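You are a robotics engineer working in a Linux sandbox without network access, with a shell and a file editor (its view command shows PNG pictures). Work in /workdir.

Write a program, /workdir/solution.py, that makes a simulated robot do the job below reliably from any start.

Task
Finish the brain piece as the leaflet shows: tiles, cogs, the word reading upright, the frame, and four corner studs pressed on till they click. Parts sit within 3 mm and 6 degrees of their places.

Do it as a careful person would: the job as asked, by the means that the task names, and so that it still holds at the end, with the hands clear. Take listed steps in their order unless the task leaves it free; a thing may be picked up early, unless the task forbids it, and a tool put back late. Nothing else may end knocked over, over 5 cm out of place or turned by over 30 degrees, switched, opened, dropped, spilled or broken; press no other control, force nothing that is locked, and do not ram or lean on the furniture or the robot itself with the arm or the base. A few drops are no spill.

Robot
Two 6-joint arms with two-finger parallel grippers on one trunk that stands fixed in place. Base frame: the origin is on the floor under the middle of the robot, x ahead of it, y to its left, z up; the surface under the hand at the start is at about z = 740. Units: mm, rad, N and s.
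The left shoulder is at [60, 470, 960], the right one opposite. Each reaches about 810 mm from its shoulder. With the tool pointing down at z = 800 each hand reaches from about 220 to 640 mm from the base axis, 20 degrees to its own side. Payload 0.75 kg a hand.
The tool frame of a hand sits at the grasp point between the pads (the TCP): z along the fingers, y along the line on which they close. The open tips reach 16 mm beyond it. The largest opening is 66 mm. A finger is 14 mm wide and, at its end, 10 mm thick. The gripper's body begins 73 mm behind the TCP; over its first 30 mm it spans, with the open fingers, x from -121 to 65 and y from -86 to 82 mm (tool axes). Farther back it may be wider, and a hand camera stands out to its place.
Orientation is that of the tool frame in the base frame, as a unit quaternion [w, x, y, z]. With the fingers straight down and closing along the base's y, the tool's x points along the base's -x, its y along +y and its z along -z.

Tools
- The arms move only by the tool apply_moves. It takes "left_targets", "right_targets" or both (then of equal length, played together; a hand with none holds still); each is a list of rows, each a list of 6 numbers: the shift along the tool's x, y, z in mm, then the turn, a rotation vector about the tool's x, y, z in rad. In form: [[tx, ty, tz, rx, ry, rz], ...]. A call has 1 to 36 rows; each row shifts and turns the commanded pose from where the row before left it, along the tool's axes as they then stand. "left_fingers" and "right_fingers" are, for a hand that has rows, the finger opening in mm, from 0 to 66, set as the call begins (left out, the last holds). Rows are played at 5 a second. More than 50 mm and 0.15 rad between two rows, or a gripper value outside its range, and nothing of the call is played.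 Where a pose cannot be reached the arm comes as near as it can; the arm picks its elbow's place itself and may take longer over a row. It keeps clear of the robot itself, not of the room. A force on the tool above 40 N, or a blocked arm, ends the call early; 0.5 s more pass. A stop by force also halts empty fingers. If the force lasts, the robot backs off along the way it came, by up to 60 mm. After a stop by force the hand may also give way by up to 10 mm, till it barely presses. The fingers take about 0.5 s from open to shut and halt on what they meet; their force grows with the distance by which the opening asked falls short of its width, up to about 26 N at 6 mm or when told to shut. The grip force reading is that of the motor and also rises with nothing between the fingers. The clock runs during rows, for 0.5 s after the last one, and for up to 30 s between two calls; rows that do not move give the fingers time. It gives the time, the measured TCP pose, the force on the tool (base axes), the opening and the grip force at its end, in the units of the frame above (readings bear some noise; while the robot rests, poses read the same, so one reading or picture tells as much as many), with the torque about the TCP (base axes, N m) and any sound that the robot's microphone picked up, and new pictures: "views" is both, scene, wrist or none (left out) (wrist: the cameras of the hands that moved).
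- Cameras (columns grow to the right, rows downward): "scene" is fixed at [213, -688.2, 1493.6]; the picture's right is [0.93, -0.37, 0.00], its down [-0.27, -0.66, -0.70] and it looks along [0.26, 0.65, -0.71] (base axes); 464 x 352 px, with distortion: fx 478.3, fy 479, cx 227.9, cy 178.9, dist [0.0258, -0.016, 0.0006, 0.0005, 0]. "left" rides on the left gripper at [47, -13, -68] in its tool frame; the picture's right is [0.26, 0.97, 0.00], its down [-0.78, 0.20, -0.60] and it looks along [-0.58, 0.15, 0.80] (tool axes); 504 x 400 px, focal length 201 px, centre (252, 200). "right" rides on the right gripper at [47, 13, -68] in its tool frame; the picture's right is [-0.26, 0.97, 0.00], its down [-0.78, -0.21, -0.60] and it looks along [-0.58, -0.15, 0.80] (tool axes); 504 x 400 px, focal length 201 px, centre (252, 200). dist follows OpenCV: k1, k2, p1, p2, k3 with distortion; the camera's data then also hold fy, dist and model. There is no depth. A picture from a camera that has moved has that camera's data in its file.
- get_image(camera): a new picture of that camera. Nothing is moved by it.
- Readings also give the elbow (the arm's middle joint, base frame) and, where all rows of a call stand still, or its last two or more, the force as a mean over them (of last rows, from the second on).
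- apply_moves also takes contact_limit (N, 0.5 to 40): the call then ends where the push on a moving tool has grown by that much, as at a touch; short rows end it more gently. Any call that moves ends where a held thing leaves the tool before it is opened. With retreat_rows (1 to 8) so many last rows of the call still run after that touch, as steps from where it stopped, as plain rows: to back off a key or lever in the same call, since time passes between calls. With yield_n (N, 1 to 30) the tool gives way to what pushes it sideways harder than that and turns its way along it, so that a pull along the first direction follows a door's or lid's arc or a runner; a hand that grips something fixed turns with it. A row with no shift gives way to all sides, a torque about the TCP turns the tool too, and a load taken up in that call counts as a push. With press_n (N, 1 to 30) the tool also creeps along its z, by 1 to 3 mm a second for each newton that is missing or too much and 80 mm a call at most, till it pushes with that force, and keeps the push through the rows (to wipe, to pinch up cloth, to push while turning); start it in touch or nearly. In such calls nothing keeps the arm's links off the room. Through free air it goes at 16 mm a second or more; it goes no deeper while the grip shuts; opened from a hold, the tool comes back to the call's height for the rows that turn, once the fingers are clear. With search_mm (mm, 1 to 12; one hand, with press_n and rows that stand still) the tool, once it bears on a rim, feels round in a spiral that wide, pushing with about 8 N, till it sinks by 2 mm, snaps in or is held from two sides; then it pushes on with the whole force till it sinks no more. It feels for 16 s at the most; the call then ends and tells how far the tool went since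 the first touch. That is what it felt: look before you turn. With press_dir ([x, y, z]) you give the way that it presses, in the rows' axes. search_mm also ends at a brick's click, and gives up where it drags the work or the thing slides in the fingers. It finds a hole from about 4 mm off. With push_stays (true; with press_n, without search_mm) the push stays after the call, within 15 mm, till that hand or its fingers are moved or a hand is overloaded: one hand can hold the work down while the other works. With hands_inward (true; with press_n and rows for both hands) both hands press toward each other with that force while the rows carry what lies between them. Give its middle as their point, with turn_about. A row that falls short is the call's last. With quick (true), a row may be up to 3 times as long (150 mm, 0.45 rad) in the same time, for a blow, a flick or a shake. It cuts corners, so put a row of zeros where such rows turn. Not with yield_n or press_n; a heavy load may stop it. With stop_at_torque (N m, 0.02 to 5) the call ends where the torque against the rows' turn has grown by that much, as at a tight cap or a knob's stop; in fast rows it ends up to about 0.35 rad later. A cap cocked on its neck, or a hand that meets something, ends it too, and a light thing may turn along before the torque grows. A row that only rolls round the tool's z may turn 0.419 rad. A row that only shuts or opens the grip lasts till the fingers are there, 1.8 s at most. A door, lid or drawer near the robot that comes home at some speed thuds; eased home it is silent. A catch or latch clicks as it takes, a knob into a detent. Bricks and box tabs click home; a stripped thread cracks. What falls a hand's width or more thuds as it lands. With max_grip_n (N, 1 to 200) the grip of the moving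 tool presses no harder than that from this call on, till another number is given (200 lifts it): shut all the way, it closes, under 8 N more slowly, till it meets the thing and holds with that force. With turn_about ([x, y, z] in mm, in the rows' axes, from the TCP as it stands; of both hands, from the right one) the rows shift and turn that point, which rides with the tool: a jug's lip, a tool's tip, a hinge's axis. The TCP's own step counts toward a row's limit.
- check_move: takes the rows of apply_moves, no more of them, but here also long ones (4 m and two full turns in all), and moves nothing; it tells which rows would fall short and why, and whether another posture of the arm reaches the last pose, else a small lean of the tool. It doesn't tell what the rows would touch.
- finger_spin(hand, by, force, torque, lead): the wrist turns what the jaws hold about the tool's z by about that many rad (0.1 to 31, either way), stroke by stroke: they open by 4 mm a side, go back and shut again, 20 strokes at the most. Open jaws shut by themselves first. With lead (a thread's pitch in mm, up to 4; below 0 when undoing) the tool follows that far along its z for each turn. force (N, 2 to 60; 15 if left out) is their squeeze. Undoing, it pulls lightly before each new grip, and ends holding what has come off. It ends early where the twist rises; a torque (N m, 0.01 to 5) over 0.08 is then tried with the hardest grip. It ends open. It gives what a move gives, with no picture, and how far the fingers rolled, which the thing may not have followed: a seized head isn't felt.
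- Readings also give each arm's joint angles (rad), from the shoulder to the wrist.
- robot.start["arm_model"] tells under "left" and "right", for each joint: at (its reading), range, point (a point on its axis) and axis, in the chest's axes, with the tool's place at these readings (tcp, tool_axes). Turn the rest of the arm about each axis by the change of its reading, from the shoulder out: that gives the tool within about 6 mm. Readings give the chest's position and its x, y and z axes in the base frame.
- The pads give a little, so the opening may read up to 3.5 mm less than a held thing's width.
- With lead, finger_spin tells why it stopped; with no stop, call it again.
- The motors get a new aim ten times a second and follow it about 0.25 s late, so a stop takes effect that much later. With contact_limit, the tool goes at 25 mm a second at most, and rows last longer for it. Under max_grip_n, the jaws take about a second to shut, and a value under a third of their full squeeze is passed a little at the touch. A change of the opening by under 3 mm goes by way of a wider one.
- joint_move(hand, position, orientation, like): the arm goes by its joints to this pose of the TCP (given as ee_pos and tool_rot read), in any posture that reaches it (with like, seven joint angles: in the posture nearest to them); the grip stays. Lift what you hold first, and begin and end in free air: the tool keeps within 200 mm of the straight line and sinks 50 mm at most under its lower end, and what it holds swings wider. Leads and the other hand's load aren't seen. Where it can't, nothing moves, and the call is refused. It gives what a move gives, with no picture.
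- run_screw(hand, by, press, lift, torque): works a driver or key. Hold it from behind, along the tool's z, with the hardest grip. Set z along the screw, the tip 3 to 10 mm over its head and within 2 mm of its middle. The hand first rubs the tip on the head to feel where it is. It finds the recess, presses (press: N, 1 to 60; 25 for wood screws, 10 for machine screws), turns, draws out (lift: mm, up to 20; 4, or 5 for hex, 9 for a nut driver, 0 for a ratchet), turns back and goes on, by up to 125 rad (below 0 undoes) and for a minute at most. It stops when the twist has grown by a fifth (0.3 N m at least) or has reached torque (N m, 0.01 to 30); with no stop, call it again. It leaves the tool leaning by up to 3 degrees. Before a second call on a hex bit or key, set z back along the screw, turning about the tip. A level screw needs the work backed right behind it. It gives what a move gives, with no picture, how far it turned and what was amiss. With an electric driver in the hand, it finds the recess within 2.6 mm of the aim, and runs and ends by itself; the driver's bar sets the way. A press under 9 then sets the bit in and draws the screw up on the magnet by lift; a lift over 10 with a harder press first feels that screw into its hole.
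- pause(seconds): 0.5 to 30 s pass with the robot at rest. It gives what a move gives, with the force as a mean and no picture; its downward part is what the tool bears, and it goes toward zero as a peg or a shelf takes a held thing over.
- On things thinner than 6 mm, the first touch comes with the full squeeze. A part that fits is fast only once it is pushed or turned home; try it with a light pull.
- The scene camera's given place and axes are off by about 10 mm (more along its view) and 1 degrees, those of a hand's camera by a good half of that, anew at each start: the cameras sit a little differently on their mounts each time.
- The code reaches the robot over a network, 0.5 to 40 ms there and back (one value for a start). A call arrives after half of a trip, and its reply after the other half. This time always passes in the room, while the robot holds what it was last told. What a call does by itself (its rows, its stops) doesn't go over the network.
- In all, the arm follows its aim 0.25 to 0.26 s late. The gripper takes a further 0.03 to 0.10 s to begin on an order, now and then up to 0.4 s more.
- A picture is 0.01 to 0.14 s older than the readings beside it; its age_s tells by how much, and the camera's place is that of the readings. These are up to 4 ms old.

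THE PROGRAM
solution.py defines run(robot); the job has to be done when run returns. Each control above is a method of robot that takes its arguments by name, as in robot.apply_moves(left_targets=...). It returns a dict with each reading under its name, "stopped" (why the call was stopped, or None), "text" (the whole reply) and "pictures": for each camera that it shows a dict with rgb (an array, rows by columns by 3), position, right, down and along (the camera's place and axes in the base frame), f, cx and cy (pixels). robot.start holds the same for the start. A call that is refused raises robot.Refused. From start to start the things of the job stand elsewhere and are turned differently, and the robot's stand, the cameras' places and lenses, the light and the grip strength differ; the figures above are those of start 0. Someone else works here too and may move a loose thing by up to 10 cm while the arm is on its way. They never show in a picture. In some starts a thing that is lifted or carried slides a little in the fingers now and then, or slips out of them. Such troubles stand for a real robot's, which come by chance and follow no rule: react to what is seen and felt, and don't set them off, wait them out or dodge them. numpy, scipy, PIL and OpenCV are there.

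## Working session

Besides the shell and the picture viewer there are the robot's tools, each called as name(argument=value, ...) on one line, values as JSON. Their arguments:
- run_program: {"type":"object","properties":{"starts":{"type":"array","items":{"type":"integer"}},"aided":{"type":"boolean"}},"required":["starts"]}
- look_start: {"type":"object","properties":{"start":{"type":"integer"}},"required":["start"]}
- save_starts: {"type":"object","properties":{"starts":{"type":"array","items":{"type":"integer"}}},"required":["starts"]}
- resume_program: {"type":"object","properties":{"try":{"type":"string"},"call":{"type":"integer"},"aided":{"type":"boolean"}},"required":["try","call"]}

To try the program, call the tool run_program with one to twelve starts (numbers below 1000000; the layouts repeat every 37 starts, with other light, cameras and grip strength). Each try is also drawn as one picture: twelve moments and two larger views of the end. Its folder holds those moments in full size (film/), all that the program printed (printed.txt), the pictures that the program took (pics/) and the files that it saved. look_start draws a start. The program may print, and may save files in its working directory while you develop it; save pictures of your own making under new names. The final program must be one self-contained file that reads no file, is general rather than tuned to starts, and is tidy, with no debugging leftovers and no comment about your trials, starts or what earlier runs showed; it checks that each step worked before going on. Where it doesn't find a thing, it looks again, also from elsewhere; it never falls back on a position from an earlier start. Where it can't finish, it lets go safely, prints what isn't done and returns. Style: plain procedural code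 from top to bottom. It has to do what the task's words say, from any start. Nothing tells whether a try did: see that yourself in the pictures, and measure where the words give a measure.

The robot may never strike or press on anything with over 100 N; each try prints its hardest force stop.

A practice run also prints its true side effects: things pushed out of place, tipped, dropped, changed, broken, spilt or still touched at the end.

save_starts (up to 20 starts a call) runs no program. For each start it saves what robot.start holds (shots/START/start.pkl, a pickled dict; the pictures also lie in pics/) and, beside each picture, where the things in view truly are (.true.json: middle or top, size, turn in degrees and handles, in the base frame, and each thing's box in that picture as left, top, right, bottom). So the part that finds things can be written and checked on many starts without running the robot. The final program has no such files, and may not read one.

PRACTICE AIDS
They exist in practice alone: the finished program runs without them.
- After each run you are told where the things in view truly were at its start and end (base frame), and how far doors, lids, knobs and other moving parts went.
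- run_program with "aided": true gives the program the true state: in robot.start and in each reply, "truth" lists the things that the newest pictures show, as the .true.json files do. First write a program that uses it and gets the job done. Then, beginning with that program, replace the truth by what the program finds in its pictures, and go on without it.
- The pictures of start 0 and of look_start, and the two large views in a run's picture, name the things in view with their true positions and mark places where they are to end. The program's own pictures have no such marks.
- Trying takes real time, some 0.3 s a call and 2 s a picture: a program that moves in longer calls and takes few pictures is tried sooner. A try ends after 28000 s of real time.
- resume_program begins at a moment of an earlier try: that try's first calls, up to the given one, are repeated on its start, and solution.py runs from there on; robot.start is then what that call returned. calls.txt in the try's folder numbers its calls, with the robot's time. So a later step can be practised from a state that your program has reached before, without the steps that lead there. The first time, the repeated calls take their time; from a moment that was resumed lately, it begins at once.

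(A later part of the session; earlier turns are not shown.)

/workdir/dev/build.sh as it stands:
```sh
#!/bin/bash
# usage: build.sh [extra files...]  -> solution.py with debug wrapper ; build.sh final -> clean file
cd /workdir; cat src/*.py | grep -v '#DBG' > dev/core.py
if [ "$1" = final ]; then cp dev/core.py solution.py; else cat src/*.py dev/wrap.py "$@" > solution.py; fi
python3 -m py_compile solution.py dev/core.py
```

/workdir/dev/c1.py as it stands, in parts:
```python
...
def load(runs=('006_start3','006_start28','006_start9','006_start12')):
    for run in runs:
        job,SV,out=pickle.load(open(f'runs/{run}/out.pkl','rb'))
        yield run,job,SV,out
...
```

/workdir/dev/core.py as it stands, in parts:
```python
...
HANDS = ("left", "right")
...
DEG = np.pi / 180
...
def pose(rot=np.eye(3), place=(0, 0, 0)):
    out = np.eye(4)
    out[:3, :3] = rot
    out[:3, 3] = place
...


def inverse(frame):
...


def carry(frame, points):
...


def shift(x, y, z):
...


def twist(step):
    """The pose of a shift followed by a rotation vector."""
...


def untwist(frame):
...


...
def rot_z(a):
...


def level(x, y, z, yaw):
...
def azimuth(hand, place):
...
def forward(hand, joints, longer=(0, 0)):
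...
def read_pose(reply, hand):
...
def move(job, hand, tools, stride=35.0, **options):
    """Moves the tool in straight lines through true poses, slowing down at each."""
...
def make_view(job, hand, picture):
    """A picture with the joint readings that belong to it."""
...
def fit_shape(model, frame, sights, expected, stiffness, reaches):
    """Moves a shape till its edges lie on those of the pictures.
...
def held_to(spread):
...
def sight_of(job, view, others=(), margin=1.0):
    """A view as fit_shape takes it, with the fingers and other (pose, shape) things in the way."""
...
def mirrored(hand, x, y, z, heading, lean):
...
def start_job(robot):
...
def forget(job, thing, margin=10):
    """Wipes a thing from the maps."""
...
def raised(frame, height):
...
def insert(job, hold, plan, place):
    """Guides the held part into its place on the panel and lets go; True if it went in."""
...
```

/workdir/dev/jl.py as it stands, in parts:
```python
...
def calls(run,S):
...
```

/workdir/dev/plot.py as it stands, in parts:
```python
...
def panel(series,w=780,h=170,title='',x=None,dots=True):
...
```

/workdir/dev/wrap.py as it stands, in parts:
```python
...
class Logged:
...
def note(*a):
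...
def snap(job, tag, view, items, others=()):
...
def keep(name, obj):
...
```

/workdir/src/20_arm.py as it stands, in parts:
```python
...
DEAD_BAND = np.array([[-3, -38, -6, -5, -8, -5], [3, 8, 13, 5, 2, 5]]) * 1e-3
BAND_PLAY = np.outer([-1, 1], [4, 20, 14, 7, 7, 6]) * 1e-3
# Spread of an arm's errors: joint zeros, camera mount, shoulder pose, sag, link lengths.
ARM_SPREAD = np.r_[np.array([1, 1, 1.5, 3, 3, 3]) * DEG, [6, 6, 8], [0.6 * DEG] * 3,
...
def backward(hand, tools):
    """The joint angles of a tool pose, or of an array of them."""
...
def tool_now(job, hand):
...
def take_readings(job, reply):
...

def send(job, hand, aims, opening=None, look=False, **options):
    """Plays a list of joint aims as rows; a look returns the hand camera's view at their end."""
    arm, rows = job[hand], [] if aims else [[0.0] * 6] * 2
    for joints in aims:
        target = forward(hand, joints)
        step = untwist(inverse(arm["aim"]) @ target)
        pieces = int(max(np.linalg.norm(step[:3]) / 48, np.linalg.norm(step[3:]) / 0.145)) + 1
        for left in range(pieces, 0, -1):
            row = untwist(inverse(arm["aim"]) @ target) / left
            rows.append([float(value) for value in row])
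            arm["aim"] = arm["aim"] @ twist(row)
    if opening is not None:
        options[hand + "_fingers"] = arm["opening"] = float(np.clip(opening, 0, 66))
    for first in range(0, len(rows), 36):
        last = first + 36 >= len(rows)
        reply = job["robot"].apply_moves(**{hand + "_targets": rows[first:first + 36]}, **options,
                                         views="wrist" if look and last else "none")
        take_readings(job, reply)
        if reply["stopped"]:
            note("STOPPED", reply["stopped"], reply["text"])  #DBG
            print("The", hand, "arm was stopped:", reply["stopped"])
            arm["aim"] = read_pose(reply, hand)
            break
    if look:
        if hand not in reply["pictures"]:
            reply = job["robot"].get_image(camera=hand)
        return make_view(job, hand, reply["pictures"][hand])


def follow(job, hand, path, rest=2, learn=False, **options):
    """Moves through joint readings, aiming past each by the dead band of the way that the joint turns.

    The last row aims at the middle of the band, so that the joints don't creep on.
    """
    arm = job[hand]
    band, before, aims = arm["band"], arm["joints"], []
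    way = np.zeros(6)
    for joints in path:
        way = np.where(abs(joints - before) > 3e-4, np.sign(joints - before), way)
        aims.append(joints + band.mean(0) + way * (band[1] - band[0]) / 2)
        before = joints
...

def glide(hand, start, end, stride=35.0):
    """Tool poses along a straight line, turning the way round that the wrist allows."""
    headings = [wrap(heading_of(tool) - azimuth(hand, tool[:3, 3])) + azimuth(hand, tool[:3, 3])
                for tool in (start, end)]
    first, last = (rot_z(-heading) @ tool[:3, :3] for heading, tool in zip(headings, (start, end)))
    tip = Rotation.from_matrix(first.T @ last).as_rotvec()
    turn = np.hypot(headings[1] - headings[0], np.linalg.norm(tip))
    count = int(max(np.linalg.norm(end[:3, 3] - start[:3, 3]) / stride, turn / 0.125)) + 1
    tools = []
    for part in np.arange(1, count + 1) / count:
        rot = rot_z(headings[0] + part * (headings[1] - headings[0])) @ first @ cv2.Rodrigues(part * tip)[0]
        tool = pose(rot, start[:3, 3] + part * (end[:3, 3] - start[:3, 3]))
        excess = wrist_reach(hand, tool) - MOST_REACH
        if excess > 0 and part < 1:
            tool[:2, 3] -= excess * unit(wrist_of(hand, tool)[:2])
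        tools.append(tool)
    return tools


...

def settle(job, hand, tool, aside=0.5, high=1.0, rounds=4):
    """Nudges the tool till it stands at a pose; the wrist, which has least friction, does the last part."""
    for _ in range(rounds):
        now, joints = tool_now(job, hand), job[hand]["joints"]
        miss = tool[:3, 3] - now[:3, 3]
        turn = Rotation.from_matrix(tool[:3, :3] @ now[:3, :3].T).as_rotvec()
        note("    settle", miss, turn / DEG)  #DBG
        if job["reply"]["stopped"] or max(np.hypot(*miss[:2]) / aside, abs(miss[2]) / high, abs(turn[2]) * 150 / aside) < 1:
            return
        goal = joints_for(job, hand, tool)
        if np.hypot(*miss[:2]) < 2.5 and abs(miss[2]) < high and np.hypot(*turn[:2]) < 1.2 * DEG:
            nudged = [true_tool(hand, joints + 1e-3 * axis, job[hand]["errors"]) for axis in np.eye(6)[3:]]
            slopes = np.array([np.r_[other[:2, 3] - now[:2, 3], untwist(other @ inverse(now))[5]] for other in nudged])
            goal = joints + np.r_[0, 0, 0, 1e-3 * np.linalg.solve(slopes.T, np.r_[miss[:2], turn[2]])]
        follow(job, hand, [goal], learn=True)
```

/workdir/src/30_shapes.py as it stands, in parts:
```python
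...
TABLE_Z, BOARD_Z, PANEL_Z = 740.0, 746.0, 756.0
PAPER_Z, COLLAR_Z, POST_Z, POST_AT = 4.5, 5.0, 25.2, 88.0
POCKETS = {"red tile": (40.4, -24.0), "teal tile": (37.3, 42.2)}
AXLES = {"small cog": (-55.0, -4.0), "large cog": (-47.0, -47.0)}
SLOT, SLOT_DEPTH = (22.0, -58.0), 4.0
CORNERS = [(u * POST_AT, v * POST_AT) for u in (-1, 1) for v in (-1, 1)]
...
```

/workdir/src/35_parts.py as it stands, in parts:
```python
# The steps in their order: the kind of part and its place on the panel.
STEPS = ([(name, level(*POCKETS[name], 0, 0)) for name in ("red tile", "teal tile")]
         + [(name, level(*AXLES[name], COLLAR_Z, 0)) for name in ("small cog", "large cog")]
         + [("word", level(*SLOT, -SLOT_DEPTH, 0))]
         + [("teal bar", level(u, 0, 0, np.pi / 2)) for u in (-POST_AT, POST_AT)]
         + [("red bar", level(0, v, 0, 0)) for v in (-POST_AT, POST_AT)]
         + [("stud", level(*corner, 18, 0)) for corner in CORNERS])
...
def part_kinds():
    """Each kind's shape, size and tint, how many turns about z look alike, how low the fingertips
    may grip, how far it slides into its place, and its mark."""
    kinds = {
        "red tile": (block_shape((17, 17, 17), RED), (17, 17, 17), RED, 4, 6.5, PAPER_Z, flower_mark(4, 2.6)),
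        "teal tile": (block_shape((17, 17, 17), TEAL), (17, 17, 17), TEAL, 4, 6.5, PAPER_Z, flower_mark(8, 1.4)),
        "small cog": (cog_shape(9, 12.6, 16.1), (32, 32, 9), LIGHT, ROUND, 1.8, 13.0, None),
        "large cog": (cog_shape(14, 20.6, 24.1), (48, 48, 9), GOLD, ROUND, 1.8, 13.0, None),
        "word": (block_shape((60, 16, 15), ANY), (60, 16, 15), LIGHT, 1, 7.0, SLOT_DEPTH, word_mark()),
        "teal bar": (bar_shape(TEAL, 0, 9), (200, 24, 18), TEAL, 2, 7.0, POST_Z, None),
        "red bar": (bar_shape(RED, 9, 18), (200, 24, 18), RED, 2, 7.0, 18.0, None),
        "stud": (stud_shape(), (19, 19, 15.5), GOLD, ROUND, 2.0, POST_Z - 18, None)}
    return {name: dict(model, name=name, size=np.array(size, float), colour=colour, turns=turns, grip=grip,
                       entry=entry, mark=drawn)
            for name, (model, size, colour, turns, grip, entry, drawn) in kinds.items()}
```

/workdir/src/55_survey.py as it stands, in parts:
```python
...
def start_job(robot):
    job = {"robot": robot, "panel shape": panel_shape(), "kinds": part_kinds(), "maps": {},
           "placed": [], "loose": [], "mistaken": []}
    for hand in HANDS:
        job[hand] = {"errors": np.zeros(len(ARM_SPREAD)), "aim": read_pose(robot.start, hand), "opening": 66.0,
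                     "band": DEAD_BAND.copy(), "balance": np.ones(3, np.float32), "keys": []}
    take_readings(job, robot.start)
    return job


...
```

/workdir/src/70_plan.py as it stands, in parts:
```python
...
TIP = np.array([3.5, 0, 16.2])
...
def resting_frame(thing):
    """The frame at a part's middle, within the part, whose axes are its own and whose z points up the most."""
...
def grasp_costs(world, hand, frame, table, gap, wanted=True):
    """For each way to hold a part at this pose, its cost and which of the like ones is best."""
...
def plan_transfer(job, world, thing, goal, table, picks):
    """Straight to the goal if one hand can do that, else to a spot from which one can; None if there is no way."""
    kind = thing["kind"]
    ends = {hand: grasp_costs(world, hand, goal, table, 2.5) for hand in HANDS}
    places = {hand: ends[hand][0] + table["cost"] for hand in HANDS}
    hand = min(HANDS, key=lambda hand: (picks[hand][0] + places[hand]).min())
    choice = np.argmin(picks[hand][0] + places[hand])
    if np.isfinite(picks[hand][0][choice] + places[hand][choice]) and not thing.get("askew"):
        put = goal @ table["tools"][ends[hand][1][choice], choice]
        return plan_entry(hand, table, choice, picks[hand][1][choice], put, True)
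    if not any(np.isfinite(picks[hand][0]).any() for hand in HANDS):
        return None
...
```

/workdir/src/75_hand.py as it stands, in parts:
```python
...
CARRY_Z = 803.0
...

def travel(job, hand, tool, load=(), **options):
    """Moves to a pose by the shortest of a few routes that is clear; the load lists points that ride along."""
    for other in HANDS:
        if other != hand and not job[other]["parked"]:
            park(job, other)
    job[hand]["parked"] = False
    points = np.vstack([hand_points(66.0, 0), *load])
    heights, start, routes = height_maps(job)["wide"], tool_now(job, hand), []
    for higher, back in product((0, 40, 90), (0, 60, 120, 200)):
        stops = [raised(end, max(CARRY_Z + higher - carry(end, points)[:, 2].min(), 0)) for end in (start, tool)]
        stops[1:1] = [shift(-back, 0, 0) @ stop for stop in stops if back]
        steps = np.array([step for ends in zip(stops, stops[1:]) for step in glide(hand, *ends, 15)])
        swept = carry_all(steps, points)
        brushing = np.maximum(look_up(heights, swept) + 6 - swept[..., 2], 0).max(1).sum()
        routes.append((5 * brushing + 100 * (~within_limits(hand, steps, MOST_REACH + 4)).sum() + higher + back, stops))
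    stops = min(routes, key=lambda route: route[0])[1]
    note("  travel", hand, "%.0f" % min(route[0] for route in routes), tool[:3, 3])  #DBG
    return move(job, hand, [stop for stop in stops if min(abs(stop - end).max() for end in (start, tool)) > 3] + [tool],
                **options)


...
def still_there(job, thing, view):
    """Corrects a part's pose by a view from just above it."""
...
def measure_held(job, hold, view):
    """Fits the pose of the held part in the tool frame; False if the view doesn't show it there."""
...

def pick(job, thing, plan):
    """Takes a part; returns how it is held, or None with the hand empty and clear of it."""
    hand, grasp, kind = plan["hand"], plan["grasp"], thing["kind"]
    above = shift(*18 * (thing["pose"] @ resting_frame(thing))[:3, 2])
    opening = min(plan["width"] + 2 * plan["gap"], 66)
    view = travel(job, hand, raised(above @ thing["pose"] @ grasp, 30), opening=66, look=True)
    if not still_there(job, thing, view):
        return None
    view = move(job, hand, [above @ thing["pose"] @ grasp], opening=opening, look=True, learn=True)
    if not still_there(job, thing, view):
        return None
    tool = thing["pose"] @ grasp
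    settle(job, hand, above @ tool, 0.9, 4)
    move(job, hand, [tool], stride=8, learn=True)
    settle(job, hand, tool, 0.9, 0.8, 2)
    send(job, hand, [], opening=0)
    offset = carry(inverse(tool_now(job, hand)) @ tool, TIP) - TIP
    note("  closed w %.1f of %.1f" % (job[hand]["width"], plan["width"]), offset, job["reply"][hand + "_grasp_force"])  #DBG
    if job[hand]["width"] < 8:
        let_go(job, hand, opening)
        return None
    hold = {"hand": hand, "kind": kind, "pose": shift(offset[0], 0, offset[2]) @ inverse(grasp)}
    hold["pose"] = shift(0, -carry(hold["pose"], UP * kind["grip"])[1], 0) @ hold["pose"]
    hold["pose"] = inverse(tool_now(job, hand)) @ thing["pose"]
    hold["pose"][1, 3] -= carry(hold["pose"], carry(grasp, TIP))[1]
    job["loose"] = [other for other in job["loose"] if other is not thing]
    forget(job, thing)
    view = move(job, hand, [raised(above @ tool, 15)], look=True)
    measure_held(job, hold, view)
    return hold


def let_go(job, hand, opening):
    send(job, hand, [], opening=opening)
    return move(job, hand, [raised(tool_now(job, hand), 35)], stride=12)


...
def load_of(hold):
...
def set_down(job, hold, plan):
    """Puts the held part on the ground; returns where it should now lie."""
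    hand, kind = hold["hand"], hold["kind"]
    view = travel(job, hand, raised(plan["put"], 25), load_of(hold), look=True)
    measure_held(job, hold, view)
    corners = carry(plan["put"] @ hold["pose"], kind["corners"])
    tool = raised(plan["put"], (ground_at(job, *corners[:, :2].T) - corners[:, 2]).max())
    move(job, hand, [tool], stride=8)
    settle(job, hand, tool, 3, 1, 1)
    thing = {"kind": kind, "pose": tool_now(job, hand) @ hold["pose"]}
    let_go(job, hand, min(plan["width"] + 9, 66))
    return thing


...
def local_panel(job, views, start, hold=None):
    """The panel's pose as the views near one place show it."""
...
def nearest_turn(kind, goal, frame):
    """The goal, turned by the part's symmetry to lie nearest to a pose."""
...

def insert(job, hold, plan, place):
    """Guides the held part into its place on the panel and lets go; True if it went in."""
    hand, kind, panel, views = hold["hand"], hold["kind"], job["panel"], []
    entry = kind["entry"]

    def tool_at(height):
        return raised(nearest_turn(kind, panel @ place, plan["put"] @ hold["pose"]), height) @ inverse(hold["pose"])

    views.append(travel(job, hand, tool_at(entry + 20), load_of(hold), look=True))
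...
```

```bash
cd /workdir; cat runs/009_start12/notes.txt
```

```text
16|22|16 fast
16|22|16 [[ 0.8 -1.1  7.8 -7.5 -7.9  3.3  1.4  1.3  8.2 15.5 -7.  -2.4]
 [ 1.1 -2.4  6.3 -7.5 -7.9  3.3  0.9  1.9  8.4 15.5 -7.  -2.4]
 [ 0.8 -2.1  5.6 -7.5 -7.9  3.3  0.2  1.3  6.8 15.1 -7.2 -0.6]
 [-0.5 -1.8  7.3 -9.3 -7.2  3.2  1.3  1.2  8.1 14.1 -5.4  1.4]
 [ 1.4 -3.7  7.4 -9.3 -7.2  3.2  2.3  0.6  7.7 15.1 -7.2 -0.6]
 [ 0.6 -3.2  7.6 -9.3 -7.2  3.2  2.6  1.7  8.  15.1 -7.2 -0.6]
 [ 0.4 -3.   7.4 -9.3 -7.2  3.2  3.3  2.7  7.8 13.6 -7.6 -2.8]]
30|53|35 slow
30|53|35 [[  1.7  -2.7   7.3 -10.   -9.1   3.2   1.3   1.6   8.4  15.1  -7.2  -0.6]
 [  1.3  -2.7   6.7  -9.3  -7.2   3.2   0.5   1.7   7.3  12.6  -5.9  -0.9]
 [  0.4  -1.6   5.8  -9.3  -7.2   3.2   0.2   1.5   7.9  12.6  -5.9  -0.9]
 [  0.8  -1.8   5.7  -9.3  -7.2   3.2  -0.6   0.6   8.7  13.2  -7.8  -1. ]
 [  0.4  -1.2   6.2  -9.3  -7.3   1.3  -1.1   0.5   8.4  15.1  -7.2  -0.6]
 [ -0.2  -0.6   5.7  -9.3  -7.3   1.3  -1.    0.6   8.8  15.1  -7.2  -0.6]
 [  0.   -0.6   6.3  -9.3  -7.3   1.3  -1.2   0.4   9.5  15.1  -7.2  -0.6]]
44|94|57 slower
44|94|57 [[-0.1 -0.5  4.7 -6.7 -6.1  1.4 -1.3  0.1  6.7 12.1 -4.  -0.7]
 [ 0.8 -1.1  4.  -6.8 -6.   3.3 -0.8  1.1  6.4 12.6 -5.9 -0.9]
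 [ 0.7 -1.2  4.4 -4.2 -4.8  3.3 -0.5  1.3  6.2 12.1 -4.  -0.7]
 [ 1.2 -1.8  3.7 -4.8 -6.8  1.5 -0.3  1.7  5.9 14.1 -5.4  1.4]
 [ 1.5 -2.3  2.7 -4.1 -4.9  1.4 -0.3  1.6  4.  12.1 -4.  -0.7]
 [ 1.8 -3.   4.  -4.8 -6.8  1.5 -0.4  2.3  3.6 11.1 -2.3  1.3]
 [ 2.7 -3.7  4.3 -9.3 -7.3  1.3 -0.2  2.4  3.2 11.1 -2.3  1.3]]
58|116|69 zroll
58|116|69 [[  2.2  -3.1   4.2  -8.3  -5.7  -7.6   1.4   2.5   2.9  16.2  -2.7  -1.8]
 [  2.9  -3.4   3.3  -9.7  -9.4  -7.5   1.8   1.5   2.5  13.7  -5.1  -7. ]
 [  3.8  -2.6   1.4  -5.9  -4.2  -0.5   0.3   1.6   2.   10.2  -4.6  -1.1]
 [  4.   -2.7   3.2  -8.6 -11.8  -3.    0.6   3.3   3.3  17.6  -2.3   0.5]
 [  2.7  -4.3   3.1 -10.9  -6.8  -5.1   1.6   1.2   3.   12.9  -5.3  -3.3]
 [  3.4  -3.4   3.3  -6.7 -12.5  -2.9   1.1   1.6   2.7  11.1  -5.9  -3.7]
 [  1.6  -3.2   2.4  -9.7  -2.9  -0.7   1.2   1.9   3.3  13.7  -5.6   3.3]]
```

```bash
cd /workdir; cat > dev/x4.py <<'E'
def run(robot):
    robot = Logged(robot); job = start_job(robot)
    B = {"left": mirrored("left", 400, 130, 830, -40, 5), "right": mirrored("right", 420, 50, 830, -35, 25)}
    B["left"] = mirrored("left", 380, 250, 830, -30, 0)
    for h in HANDS: move(job, h, [B[h]])
    B = {h: job[h]["aim"] for h in HANDS}
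    out = []
    def go(poses, **o):
        a = {}
        for h in HANDS:
            rows = []
            for p in poses(h):
                rows.append([float(v) for v in untwist(inverse(job[h]["aim"]) @ p)]); job[h]["aim"] = p
            a[h + "_targets"] = rows
        r = robot.apply_moves(**a, **o)
        rel = lambda h, T: untwist(inverse(level(*B[h][:3, 3], azimuth(h, B[h][:3, 3]))) @ T @ pose(B[h][:3, :3].T @ rot_z(azimuth(h, B[h][:3, 3])))) * [1, 1, 1, 1e3, 1e3, 1e3]
        out.append([[rel(h, job[h]["aim"]), rel(h, read_pose(r, h))] for h in HANDS])
    tri = np.r_[np.arange(0, 11), np.arange(9, -11, -1), np.arange(-9, 1)] / 10
    for axis, amp in ((0, 4), (1, 4)):
        for t in tri:
            go(lambda h: [shift(*(rot_z(azimuth(h, B[h][:3, 3]))[:, axis] * amp * t)) @ B[h]])
    for z in np.r_[np.linspace(0, -30, 41), np.linspace(-30, 10, 21)]:
        go(lambda h: [raised(B[h], z)])
    for k in range(8): go(lambda h: [job[h]["aim"]] * 5)
    for k in range(14):
        go(lambda h: [raised(B[h], z) for z in np.linspace(10, 50, 12)] + [raised(B[h], z) for z in np.linspace(50, 10, 12)])
    for k in range(14):
        go(lambda h: [raised(B[h], z) for z in (55, 10) * 4 + (10, 10)])
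    keep("out.pkl", np.array(out))
E
dev/build.sh dev/x4.py; cat > dev/j4.py <<'E'
import sys,pickle; sys.path.insert(0,'dev'); from plot import *
o=pickle.load(open(f'runs/{sys.argv[1]}/out.pkl','rb'))
cv2.imwrite('dev/a.png',np.hstack([np.vstack([panel([(o[:,h,0,j],(0,0,0)),(o[:,h,1,j],(0,0,255))],h=220 if j<3 else 110,title=f'{h} '+['radial','tangential','z','rx','ry','rz'][j]) for j in range(6)]) for h in range(2)]))
E
```

```text
(no output)
```

run_program(starts=[5], aided=true)

```text
start 5: the program ran to its end; ended at 232 s after 182 calls; force stops 0; side effects: none; picture: runs/010_start5/film.png
truly, at the start (base frame, mm): mounted brain panel middle [452.0, -50.0, 764.0], turned -90.0 degrees; teal flower tile middle [575.0, 71.0, 754.0], turned -78.0 degrees; red flower tile middle [497.0, -258.0, 754.0], turned 142.0 degrees; large cog middle [343.0, 279.0, 750.0], turned -143.0 degrees; small cog middle [299.0, -51.0, 744.0], turned 1.0 degrees; word block middle [516.0, 123.0, 753.0], turned -7.0 degrees; teal frame bar middle [506.0, 245.0, 755.0], turned -4.0 degrees; red frame bar middle [557.0, -295.0, 755.0], turned -90.0 degrees; teal frame bar middle [540.0, 322.0, 755.0], turned -177.0 degrees; red frame bar middle [615.0, -295.0, 755.0], turned -90.0 degrees; corner stud middle [431.0, -183.0, 754.0], turned -61.0 degrees; corner stud middle [435.0, 156.0, 754.0], turned -46.0 degrees; corner stud middle [325.0, -260.0, 751.0], turned 60.0 degrees; corner stud middle [456.0, -250.0, 754.0], turned 84.0 degrees; gray project board middle [492.0, -50.0, 743.0], turned -90.0 degrees
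truly, at the end (base frame, mm): mounted brain panel middle [452.0, -50.0, 764.0], turned -90.0 degrees; teal flower tile middle [575.0, 71.0, 754.0], turned -78.0 degrees; red flower tile middle [497.0, -258.0, 754.0], turned 142.0 degrees; large cog middle [343.0, 279.0, 750.0], turned -143.0 degrees; small cog middle [299.0, -51.0, 744.0], turned 1.0 degrees; word block middle [516.0, 123.0, 753.0], turned -7.0 degrees; teal frame bar middle [451.0, 174.0, 755.0], turned -1.0 degrees; red frame bar middle [557.0, -295.0, 755.0], turned -90.0 degrees; teal frame bar middle [540.0, 322.0, 755.0], turned -177.0 degrees; red frame bar middle [615.0, -295.0, 755.0], turned -90.0 degrees; corner stud middle [431.0, -183.0, 754.0], turned -61.0 degrees; corner stud middle [434.0, 153.0, 754.0], turned -40.0 degrees; corner stud middle [325.0, -260.0, 751.0], turned 60.0 degrees; corner stud middle [456.0, -250.0, 754.0], turned 84.0 degrees; gray project board middle [492.0, -50.0, 743.0], turned -90.0 degrees; brain piece leaflet middle [767.0, -50.0, 873.0], turned -91.0 degrees
```

```bash
cd /workdir; python3 dev/j4.py 010_start5
```

```text
(no output)
```

View /workdir/dev/a.png

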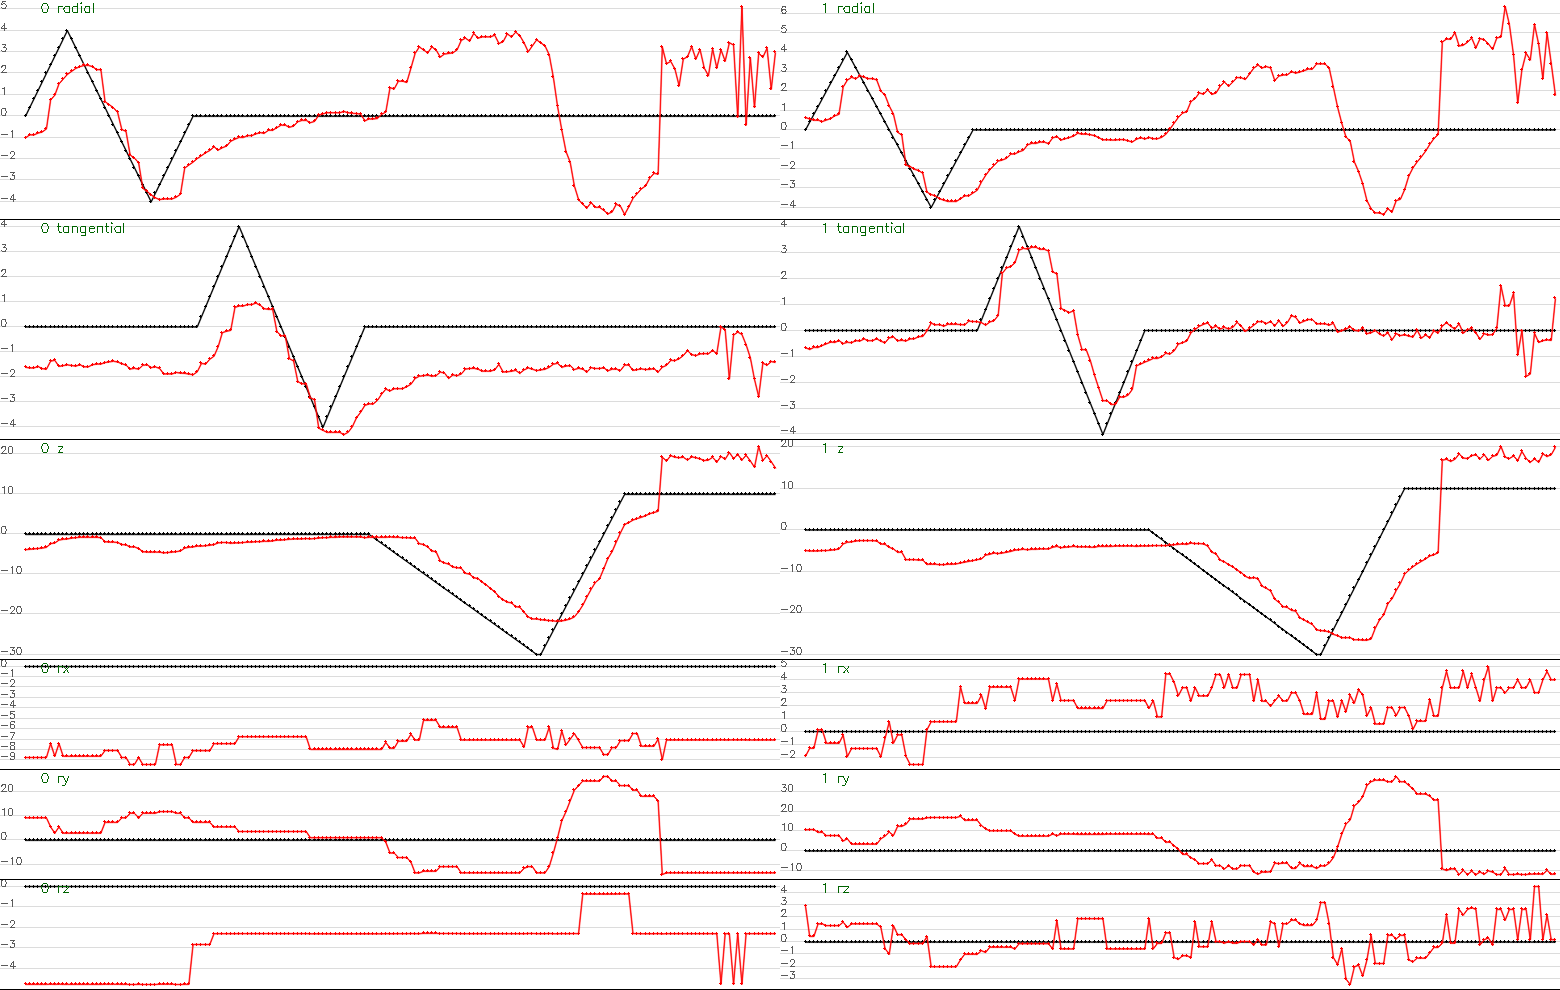

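```bash
cd /workdir; cat > dev/j5.py <<'E'
import sys; sys.path.insert(0,'dev'); from jl import *; from plot import panel
cols=[]
for run,S in (('007_start12',12),('008_start12',12),('010_start5',5)):
    D=[]
    for n,h,A,q,a,r in calls(run,S):
        T=forward(h,q); J=np.array([np.r_[forward(h,q+1e-5*e)[:3,3]-T[:3,3],untwist(forward(h,q+1e-5*e)@inverse(T))[3:]*1e3]/1e-5/1e3 for e in np.eye(6)])
        D.append((A[-1]-q,J@np.r_[r[h+'_force'],r[h+'_moment']],h=='left'))
    E,Tq,L=(np.array([d[k] for d in D]) for k in range(3)); rows=[]
    for j in range(6):
        im=np.full((165,500,3),255,np.uint8); x=E[:,j]*1e3; y=Tq[:,j]
        for xx,yy,l in zip(x,y,L): cv2.circle(im,(int(250+xx*6),int(82-yy/abs(y).max()*75)),1,(0,0,255) if l else (255,0,0),-1)
        cv2.line(im,(250,0),(250,165),(200,200,200)); cv2.line(im,(0,82),(500,82),(200,200,200))
        cv2.putText(im,'%s j%d max %.2f Nm, +-41 mrad, slope %.0f'%(run,j,abs(y).max(),np.polyfit(x/1e3,y,1)[0]),(2,12),0,0.4,(0,100,0)); im[-1]=0; rows.append(im)
    cols.append(np.vstack(rows))
cv2.imwrite('dev/a.png',np.hstack(cols))
E
python3 dev/j5.py
```

```text
(no output)
```

View /workdir/dev/a.png

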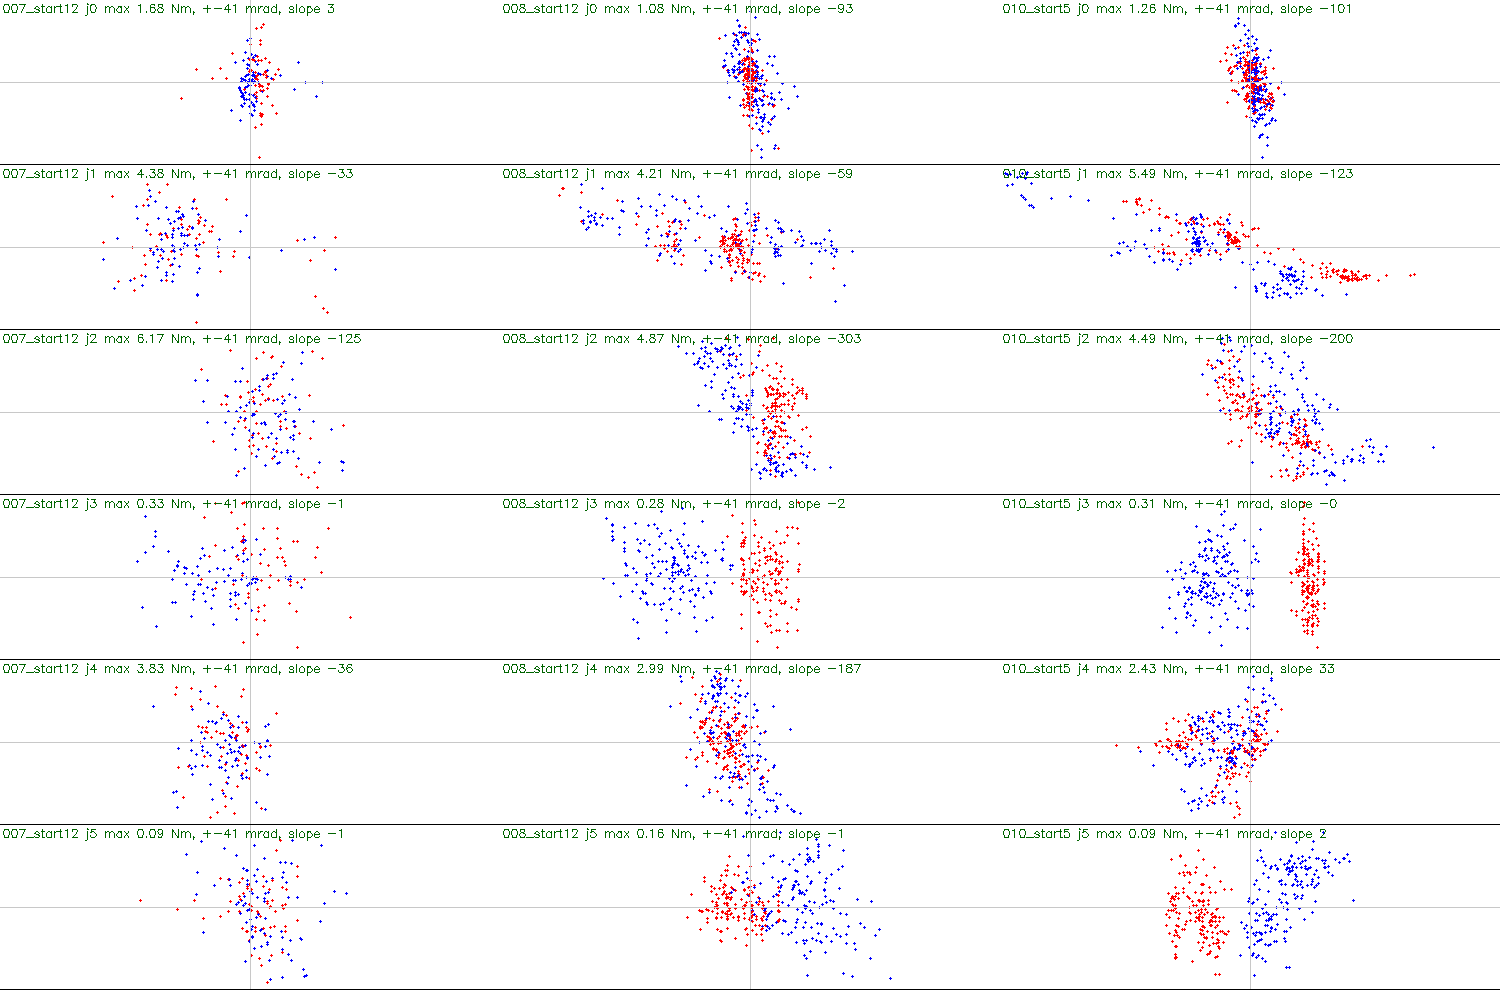

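```bash
cd /workdir; python3 - <<'E'
s=open('src/20_arm.py').read()
s=s.replace('''BAND_PLAY = np.outer([-1, 1], [4, 20, 14, 7, 7, 6]) * 1e-3
''','')
a=s.index('def send('); b=s.index('def glide(')
s=s[:a]+'''def send(job, hand, aims, opening=None, look=False, **options):
    """Plays a list of aims as rows; a look returns the hand camera's view at their end."""
    arm, rows = job[hand], [] if aims else [[0.0] * 6] * 2
    for target in aims:
        step = untwist(inverse(arm["aim"]) @ target)
        pieces = int(max(np.linalg.norm(step[:3]) / 48, np.linalg.norm(step[3:]) / 0.145)) + 1
        for left in range(pieces, 0, -1):
            row = untwist(inverse(arm["aim"]) @ target) / left
            rows.append([float(value) for value in row])
            arm["aim"] = arm["aim"] @ twist(row)
    if opening is not None:
        options[hand + "_fingers"] = float(np.clip(opening, 0, 66))
    for first in range(0, len(rows), 36):
        last = first + 36 >= len(rows)
        reply = job["robot"].apply_moves(**{hand + "_targets": rows[first:first + 36]}, **options,
                                         views="wrist" if look and last else "none")
        take_readings(job, reply)
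        if reply["stopped"]:
            note("STOPPED", reply["stopped"], reply["text"])  #DBG
            print("The", hand, "arm was stopped:", reply["stopped"])
            arm["aim"] = read_pose(reply, hand)
            break
    if look:
        if hand not in reply["pictures"]:
            reply = job["robot"].get_image(camera=hand)
        return make_view(job, hand, reply["pictures"][hand])


def follow(job, hand, path, rest=2, **options):
    """Moves through joint readings, aiming past each by the dead band of the way that the joint turns."""
    arm = job[hand]
    band, before, aims = arm["band"], arm["joints"], []
    way = np.zeros(6)
    for joints in path:
        way = np.where(abs(joints - before) > 3e-4, np.sign(joints - before), way)
        offset = band.mean(0) + way * (band[1] - band[0]) / 2
        aims.append(forward(hand, joints + offset))
        before = joints
    view = send(job, hand, aims + aims[-1:] * rest, **options)
    short = path[-1] - arm["joints"]
    if not job["reply"]["stopped"] and abs(short).max() < 0.04:
        band += 0.3 * short * [1 - 0.7 * (way > 0), 1 - 0.7 * (way < 0)]
    return view


'''+s[b:]
a=s.index('def settle(')
s=s[:a]+'''def nudge(job, hand, steps, turn=np.zeros(3), **options):
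    """Shifts the aim to each of these offsets in base axes, after turning it by a rotation vector."""
    aim = job[hand]["aim"]
    rot = cv2.Rodrigues(turn)[0] @ aim[:3, :3]
    return send(job, hand, [pose(rot, aim[:3, 3] + step) for step in steps], **options)


def eased(job, hand):
    """The aim that ends a descent: friction would let the shoulder creep on."""
    band = job[hand]["band"]
    return forward(hand, backward(hand, job[hand]["aim"]) - np.eye(6)[1] * 0.4 * (band[1] - band[0]))


def lower(job, hand, carried, goal, stride, free=0.0, slant=np.zeros(2)):
    """Lowers a frame that rides with the tool to a goal in short steps; returns the height that is left.

    It is steered onto a line through the goal while it is higher than free, and stops where it is blocked.
    """
    behind, height = 0.0, np.inf
    for _ in range(30):
        now = tool_now(job, hand) @ carried
        behind, height = max(behind + now[2, 3] - goal[2, 3] - height - 0.3, 0), now[2, 3] - goal[2, 3]
        miss = goal[:2, 3] + slant * height - now[:2, 3]
        turn = Rotation.from_matrix(goal[:3, :3] @ now[:3, :3].T).as_rotvec()
        note("    lower %.1f behind %.1f" % (height, behind), miss, turn / DEG, job["reply"][hand + "_force"])  #DBG
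        if height < 0.7 or (behind > 3.5 and height < free + 3) or behind > 12 or job["reply"]["stopped"]:
            break
        down, steering = min(stride, height + 0.3), height > free + 0.3
        turn = 0.6 * turn * (abs(turn) > [0.007, 0.007, 0.002]) * steering
        aside = 0.75 * miss * steering - slant * down - np.cross(turn, now[:3, 3] - tool_now(job, hand)[:3, 3])[:2]
        nudge(job, hand, [np.r_[aside, -down]], turn)
        height -= down
    return height


'''
open('src/20_arm.py','w').write(s)
s=open('src/55_survey.py').read()
s=s.replace(''' "opening": 66.0,''','')
open('src/55_survey.py','w').write(s)
s=open('src/30_shapes.py').read()
s=s.replace('SLOT, SLOT_DEPTH = (22.0, -58.0), 4.0','SLOT = (22.0, -58.0)').replace('PAPER_Z, COLLAR_Z, POST_Z, POST_AT = 4.5, 5.0, 25.2, 88.0','PAPER_Z, POCKET_Z, SLOT_Z, COLLAR_Z, POST_Z, POST_AT = 4.5, -4.0, -6.0, 5.0, 25.2, 88.0')
open('src/30_shapes.py','w').write(s)
s=open('src/35_parts.py').read()
s=s.replace('level(*POCKETS[name], 0, 0)','level(*POCKETS[name], POCKET_Z, 0)').replace('-SLOT_DEPTH, 0','SLOT_Z, 0').replace('6.5, PAPER_Z,','8.5, PAPER_Z - POCKET_Z,').replace('7.0, SLOT_DEPTH,','7.0, -SLOT_Z,')
open('src/35_parts.py','w').write(s)
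s=open('src/70_plan.py').read()
s=s.replace('grasp_costs(world, hand, goal, table, 2.5)','grasp_costs(world, hand, shift(0, 0, 1.5) @ goal, table, 2.5)')
open('src/70_plan.py','w').write(s)

s=open('src/75_hand.py').read()
s=s.replace('''        stops = [raised(end, max(CARRY_Z + higher - carry(end, points)[:, 2].min(), 0)) for end in (start, tool)]
''','''        stops = [raised(end, max(CARRY_Z + higher - carry(end, points)[:, 2].min(), least))
                 for end, least in ((start, 0), (tool, drop))]
''').replace('def travel(job, hand, tool, load=(), **options):','def travel(job, hand, tool, load=(), drop=0, **options):')
a=s.index('def pick('); b=s.index('def let_go(')
s=s[:a]+'''def pick(job, thing, plan):
    """Takes a part; returns how it is held, or None with the hand empty and clear of it."""
    hand, grasp, kind = plan["hand"], plan["grasp"], thing["kind"]
    up = (thing["pose"] @ resting_frame(thing))[:3, 2]
    above, opening = shift(*20 * up), min(plan["width"] + 2 * plan["gap"], 66)
    view = travel(job, hand, raised(above @ thing["pose"] @ grasp, 30), opening=66, look=True)
    if not still_there(job, thing, view):
        return None
    view = move(job, hand, [above @ thing["pose"] @ grasp], opening=opening, look=True)
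    if not still_there(job, thing, view):
        return None
    tool = thing["pose"] @ grasp
    left = lower(job, hand, shift(*TIP), tool @ shift(*TIP), 4.5, 0, up[:2] / up[2])
    if left < 4:
        send(job, hand, [eased(job, hand)])
        send(job, hand, [], opening=0)
    note("  closed w %.1f of %.1f" % (job[hand]["width"], plan["width"]), carry(inverse(tool_now(job, hand)) @ tool, TIP) - TIP, job["reply"][hand + "_grasp_force"])  #DBG
    if left >= 4 or job[hand]["width"] < 8:
        let_go(job, hand, opening)
        return None
    hold = {"hand": hand, "kind": kind, "pose": inverse(tool_now(job, hand)) @ thing["pose"]}
    hold["pose"][1, 3] -= carry(hold["pose"] @ grasp, TIP)[1]
    job["loose"] = [other for other in job["loose"] if other is not thing]
    forget(job, thing)
    view = move(job, hand, [raised(above @ tool, 15)], look=True)
    measure_held(job, hold, view)
    return hold


'''+s[b:]
s=s.replace('''    view = travel(job, hand, raised(plan["put"], 25), load_of(hold), look=True)
''','''    view = travel(job, hand, raised(plan["put"], 18), load_of(hold), 20, look=True)
''').replace('''    move(job, hand, [tool], stride=8)
    settle(job, hand, tool, 3, 1, 1)
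''','''    lower(job, hand, np.eye(4), tool, 6)
''')
a=s.index('def insert(')
s=s[:a]+'''def spiral(job, hand, radius):
    """Circles outward and back with the light push that the aim now has."""
    parts = np.linspace(0, 1, 25)[1:]
    radii, angles = radius * np.minimum(parts / 0.6, 1), parts * 6 * np.pi
    nudge(job, hand, list(np.c_[radii * np.cos(angles), radii * np.sin(angles), 0 * parts]) + [np.zeros(3)])


def insert(job, hold, plan, place):
    """Guides the held part into its place on the panel and lets go; True if it went in."""
    hand, kind, panel = hold["hand"], hold["kind"], job["panel"]
    entry = kind["entry"]
    for attempt in range(3):
        goal = nearest_turn(kind, panel @ place, plan["put"] @ hold["pose"])
        view = travel(job, hand, raised(goal, entry + 18) @ inverse(hold["pose"]), load_of(hold), 20, look=True)
        measure_held(job, hold, view)
        panel = local_panel(job, [view], panel, hold)["pose"]
        goal = nearest_turn(kind, panel @ place, tool_now(job, hand) @ hold["pose"])
        left = lower(job, hand, hold["pose"], goal, 2.3, entry)
        for radius in (1.8, 2.8):
            if left > entry - 3:
                spiral(job, hand, radius)
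                note("  spiral", radius)  #DBG
                left = lower(job, hand, hold["pose"], goal, 1.5, entry + 3)
        view = send(job, hand, [], look=True)
        measure_held(job, hold, view)
        left = (tool_now(job, hand) @ hold["pose"] - goal)[2, 3]
        note("  left %.1f" % left)  #DBG
        if left < entry - 2.5:
            break
    if kind["name"] == "stud":
        for force in (8, 15, 22, 30):
            send(job, hand, [job[hand]["aim"]] * 8, press_n=force, press_dir=list(-tool_now(job, hand)[2, :3]))
            note("  pressed", force, untwist(inverse(goal) @ tool_now(job, hand) @ hold["pose"])[:3], job["reply"][hand + "_force"], job["reply"]["text"].split("chest axes")[-1][50:], {k: v for k, v in job["reply"].items() if not any(w in k for w in ("left", "right", "chest", "pictures", "truth", "text"))})  #DBG
        measure_held(job, hold, send(job, hand, [], look=True))
        note("  aim check", untwist(inverse(job[hand]["aim"]) @ read_pose(job["reply"], hand)))  #DBG
    frame = nearest_turn(kind, panel @ place, tool_now(job, hand) @ hold["pose"])
    let_go(job, hand, min(plan["width"] + 5, 66))
    note("  aim check", untwist(inverse(job[hand]["aim"]) @ read_pose(job["reply"], hand)))  #DBG
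    view = send(job, hand, [], opening=66, look=True)
    fit = fit_shape(kind, frame, [sight_of(job, view, [(panel, job["panel shape"])])], frame, held_to([2, 2, 2, 0.1, 0.1, 0.2]), (6, 4, 3, 2, 2))
    note("  check %.2f" % fit["match"], untwist(inverse(frame) @ fit["pose"]) * [1, 1, 1, 57, 57, 57])  #DBG
    snap(job, "check", view, [(fit["pose"], kind)], [(panel, job["panel shape"])])  #DBG
    job["placed"].append({"kind": kind, "pose": job["panel"] @ inverse(panel) @ frame})
    return True


'''
open('src/75_hand.py','w').write(s)
E
dev/build.sh; cat > dev/res.py <<'E'
"""judge a pasted truth? no: prints goal positions for a layout"""
import sys,pickle; sys.path.insert(0,'dev'); from core import *
T=pickle.load(open('dev/truth0.pkl','rb')); K=part_kinds()
for S in sys.argv[1:]:
    p=[t for t in T[int(S)%37] if 'panel' in t['name']][0]; P=level(*p['centre'][:2],756,p['yaw']*DEG)
    print(S,p['centre'],p['yaw'],[(n,carry(P@g,[0,0,K[n]['size'][2]/2]).round(1).tolist()) for n,g in STEPS])
E
python3 dev/res.py 12 5
```

```text
12 [402.0, 0.0, 764.0] -90.0 [('red tile', [378.0, -40.4, 760.5]), ('teal tile', [444.2, -37.3, 760.5]), ('small cog', [398.0, 55.0, 765.5]), ('large cog', [355.0, 47.0, 765.5]), ('word', [344.0, -22.0, 757.5]), ('teal bar', [402.0, 88.0, 765.0]), ('teal bar', [402.0, -88.0, 765.0]), ('red bar', [314.0, -0.0, 765.0]), ('red bar', [490.0, 0.0, 765.0]), ('stud', [314.0, 88.0, 781.8]), ('stud', [490.0, 88.0, 781.8]), ('stud', [314.0, -88.0, 781.8]), ('stud', [490.0, -88.0, 781.8])]
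5 [452.0, -50.0, 764.0] -90.0 [('red tile', [428.0, -90.4, 760.5]), ('teal tile', [494.2, -87.3, 760.5]), ('small cog', [448.0, 5.0, 765.5]), ('large cog', [405.0, -3.0, 765.5]), ('word', [394.0, -72.0, 757.5]), ('teal bar', [452.0, 38.0, 765.0]), ('teal bar', [452.0, -138.0, 765.0]), ('red bar', [364.0, -50.0, 765.0]), ('red bar', [540.0, -50.0, 765.0]), ('stud', [364.0, 38.0, 781.8]), ('stud', [540.0, 38.0, 781.8]), ('stud', [364.0, -138.0, 781.8]), ('stud', [540.0, -138.0, 781.8])]
```

run_program(starts=[12,5], aided=true)

```text
start 12: the program ran to its end; ended at 765 s after 475 calls; force stops 2, the hardest at 41 N; side effects: none; picture: runs/011_start12/film.png
truly, at the start (base frame, mm): mounted brain panel middle [402.0, 0.0, 764.0], turned -90.0 degrees; teal flower tile middle [590.0, 106.0, 754.0], turned 122.0 degrees; red flower tile middle [363.0, -177.0, 754.0], turned 168.0 degrees; large cog middle [444.0, 164.0, 750.0], turned -163.0 degrees; small cog middle [583.0, -43.0, 750.0], turned 103.0 degrees; word block middle [382.0, -241.0, 753.0], turned -78.0 degrees; teal frame bar middle [474.0, 409.0, 752.0], turned 6.0 degrees; red frame bar middle [507.0, -245.0, 755.0], turned -90.0 degrees; teal frame bar middle [505.0, 287.0, 755.0], turned -23.0 degrees; red frame bar middle [565.0, -245.0, 755.0], turned -90.0 degrees; corner stud middle [357.0, 135.0, 754.0], turned -146.0 degrees; corner stud middle [259.0, 3.0, 748.0], turned -88.0 degrees; corner stud middle [306.0, -152.0, 754.0], turned -71.0 degrees; corner stud middle [297.0, -220.0, 754.0], turned -145.0 degrees; gray project board middle [442.0, 0.0, 743.0], turned -90.0 degrees
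truly, at the end (base frame, mm): mounted brain panel middle [400.0, 33.0, 764.0], turned -80.0 degrees; teal flower tile middle [449.0, 4.0, 761.0], turned 100.0 degrees; red flower tile middle [384.0, -10.0, 761.0], turned -170.0 degrees; large cog middle [347.0, 72.0, 765.0], turned -147.0 degrees; small cog middle [388.0, 87.0, 765.0], turned 147.0 degrees; word block middle [347.0, 5.0, 761.0], turned -80.0 degrees; teal frame bar middle [415.0, -53.0, 765.0], turned -170.0 degrees; red frame bar middle [314.0, 19.0, 765.0], turned -80.0 degrees; teal frame bar middle [385.0, 121.0, 765.0], turned -170.0 degrees; red frame bar middle [487.0, 49.0, 765.0], turned -80.0 degrees; corner stud middle [299.0, 106.0, 782.0], turned -134.0 degrees; corner stud middle [473.0, 135.0, 782.0], turned -80.0 degrees; corner stud middle [318.0, -103.0, 754.0], turned 27.0 degrees; corner stud middle [493.0, -82.0, 754.0], turned -165.0 degrees; red t-shirt middle [412.0, -750.0, 742.0]
The right arm was stopped: stopped in row 5 (right hand): the force on the tool passed its limit at 41 N (the readings are from after the stop); the commanded pose is now the measured one
The right arm was stopped: stopped in row 3 (right hand): the force on the tool passed its limit at 40 N (the readings are from after the stop); the commanded pose is now the measured one

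start 5: the program ran to its end; ended at 996 s after 577 calls; force stops 4, the hardest at 46 N; side effects: none; picture: runs/011_start5/film.png
truly, at the start (base frame, mm): mounted brain panel middle [452.0, -50.0, 764.0], turned -90.0 degrees; teal flower tile middle [575.0, 71.0, 754.0], turned -78.0 degrees; red flower tile middle [497.0, -258.0, 754.0], turned 142.0 degrees; large cog middle [343.0, 279.0, 750.0], turned -143.0 degrees; small cog middle [299.0, -51.0, 744.0], turned 1.0 degrees; word block middle [516.0, 123.0, 753.0], turned -7.0 degrees; teal frame bar middle [506.0, 245.0, 755.0], turned -4.0 degrees; red frame bar middle [557.0, -295.0, 755.0], turned -90.0 degrees; teal frame bar middle [540.0, 322.0, 755.0], turned -177.0 degrees; red frame bar middle [615.0, -295.0, 755.0], turned -90.0 degrees; corner stud middle [431.0, -183.0, 754.0], turned -61.0 degrees; corner stud middle [435.0, 156.0, 754.0], turned -46.0 degrees; corner stud middle [325.0, -260.0, 751.0], turned 60.0 degrees; corner stud middle [456.0, -250.0, 754.0], turned 84.0 degrees; gray project board middle [492.0, -50.0, 743.0], turned -90.0 degrees
truly, at the end (base frame, mm): mounted brain panel middle [465.0, -40.0, 764.0], turned -90.0 degrees; teal flower tile middle [508.0, -77.0, 761.0], turned 0.0 degrees; red flower tile middle [443.0, -80.0, 761.0], turned -180.0 degrees; large cog middle [418.0, 7.0, 765.0], turned -145.0 degrees; small cog middle [460.0, 15.0, 765.0], turned 27.0 degrees; teal frame bar middle [465.0, 48.0, 765.0], turned 0.0 degrees; red frame bar middle [378.0, -40.0, 765.0], turned -90.0 degrees; teal frame bar middle [467.0, -127.0, 765.0], turned 0.0 degrees; red frame bar middle [554.0, -39.0, 765.0], turned -89.0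 degrees; corner stud middle [377.0, 48.0, 783.0], turned -112.0 degrees; corner stud middle [369.0, -166.0, 755.0], turned 59.0 degrees; corner stud middle [535.0, -151.0, 755.0], turned 179.0 degrees
Not done: word
The left arm was stopped: stopped in row 6 (left hand): the force on the tool passed its limit at 40 N (the readings are from after the stop); the commanded pose is now the measured one
The right arm was stopped: stopped in row 7 (right hand): the force on the tool passed its limit at 40 N (the readings are from after the stop); the commanded pose is now the measured one
The right arm was stopped: stopped in row 8 (right hand): the force on the tool passed its limit at 40 N (the readings are from after the stop); the commanded pose is now the measured one
The right arm was stopped: stopped in row 1 (right hand): the force on the tool passed its limit at 46 N (the readings are from after the stop); the commanded pose is now the measured one
```

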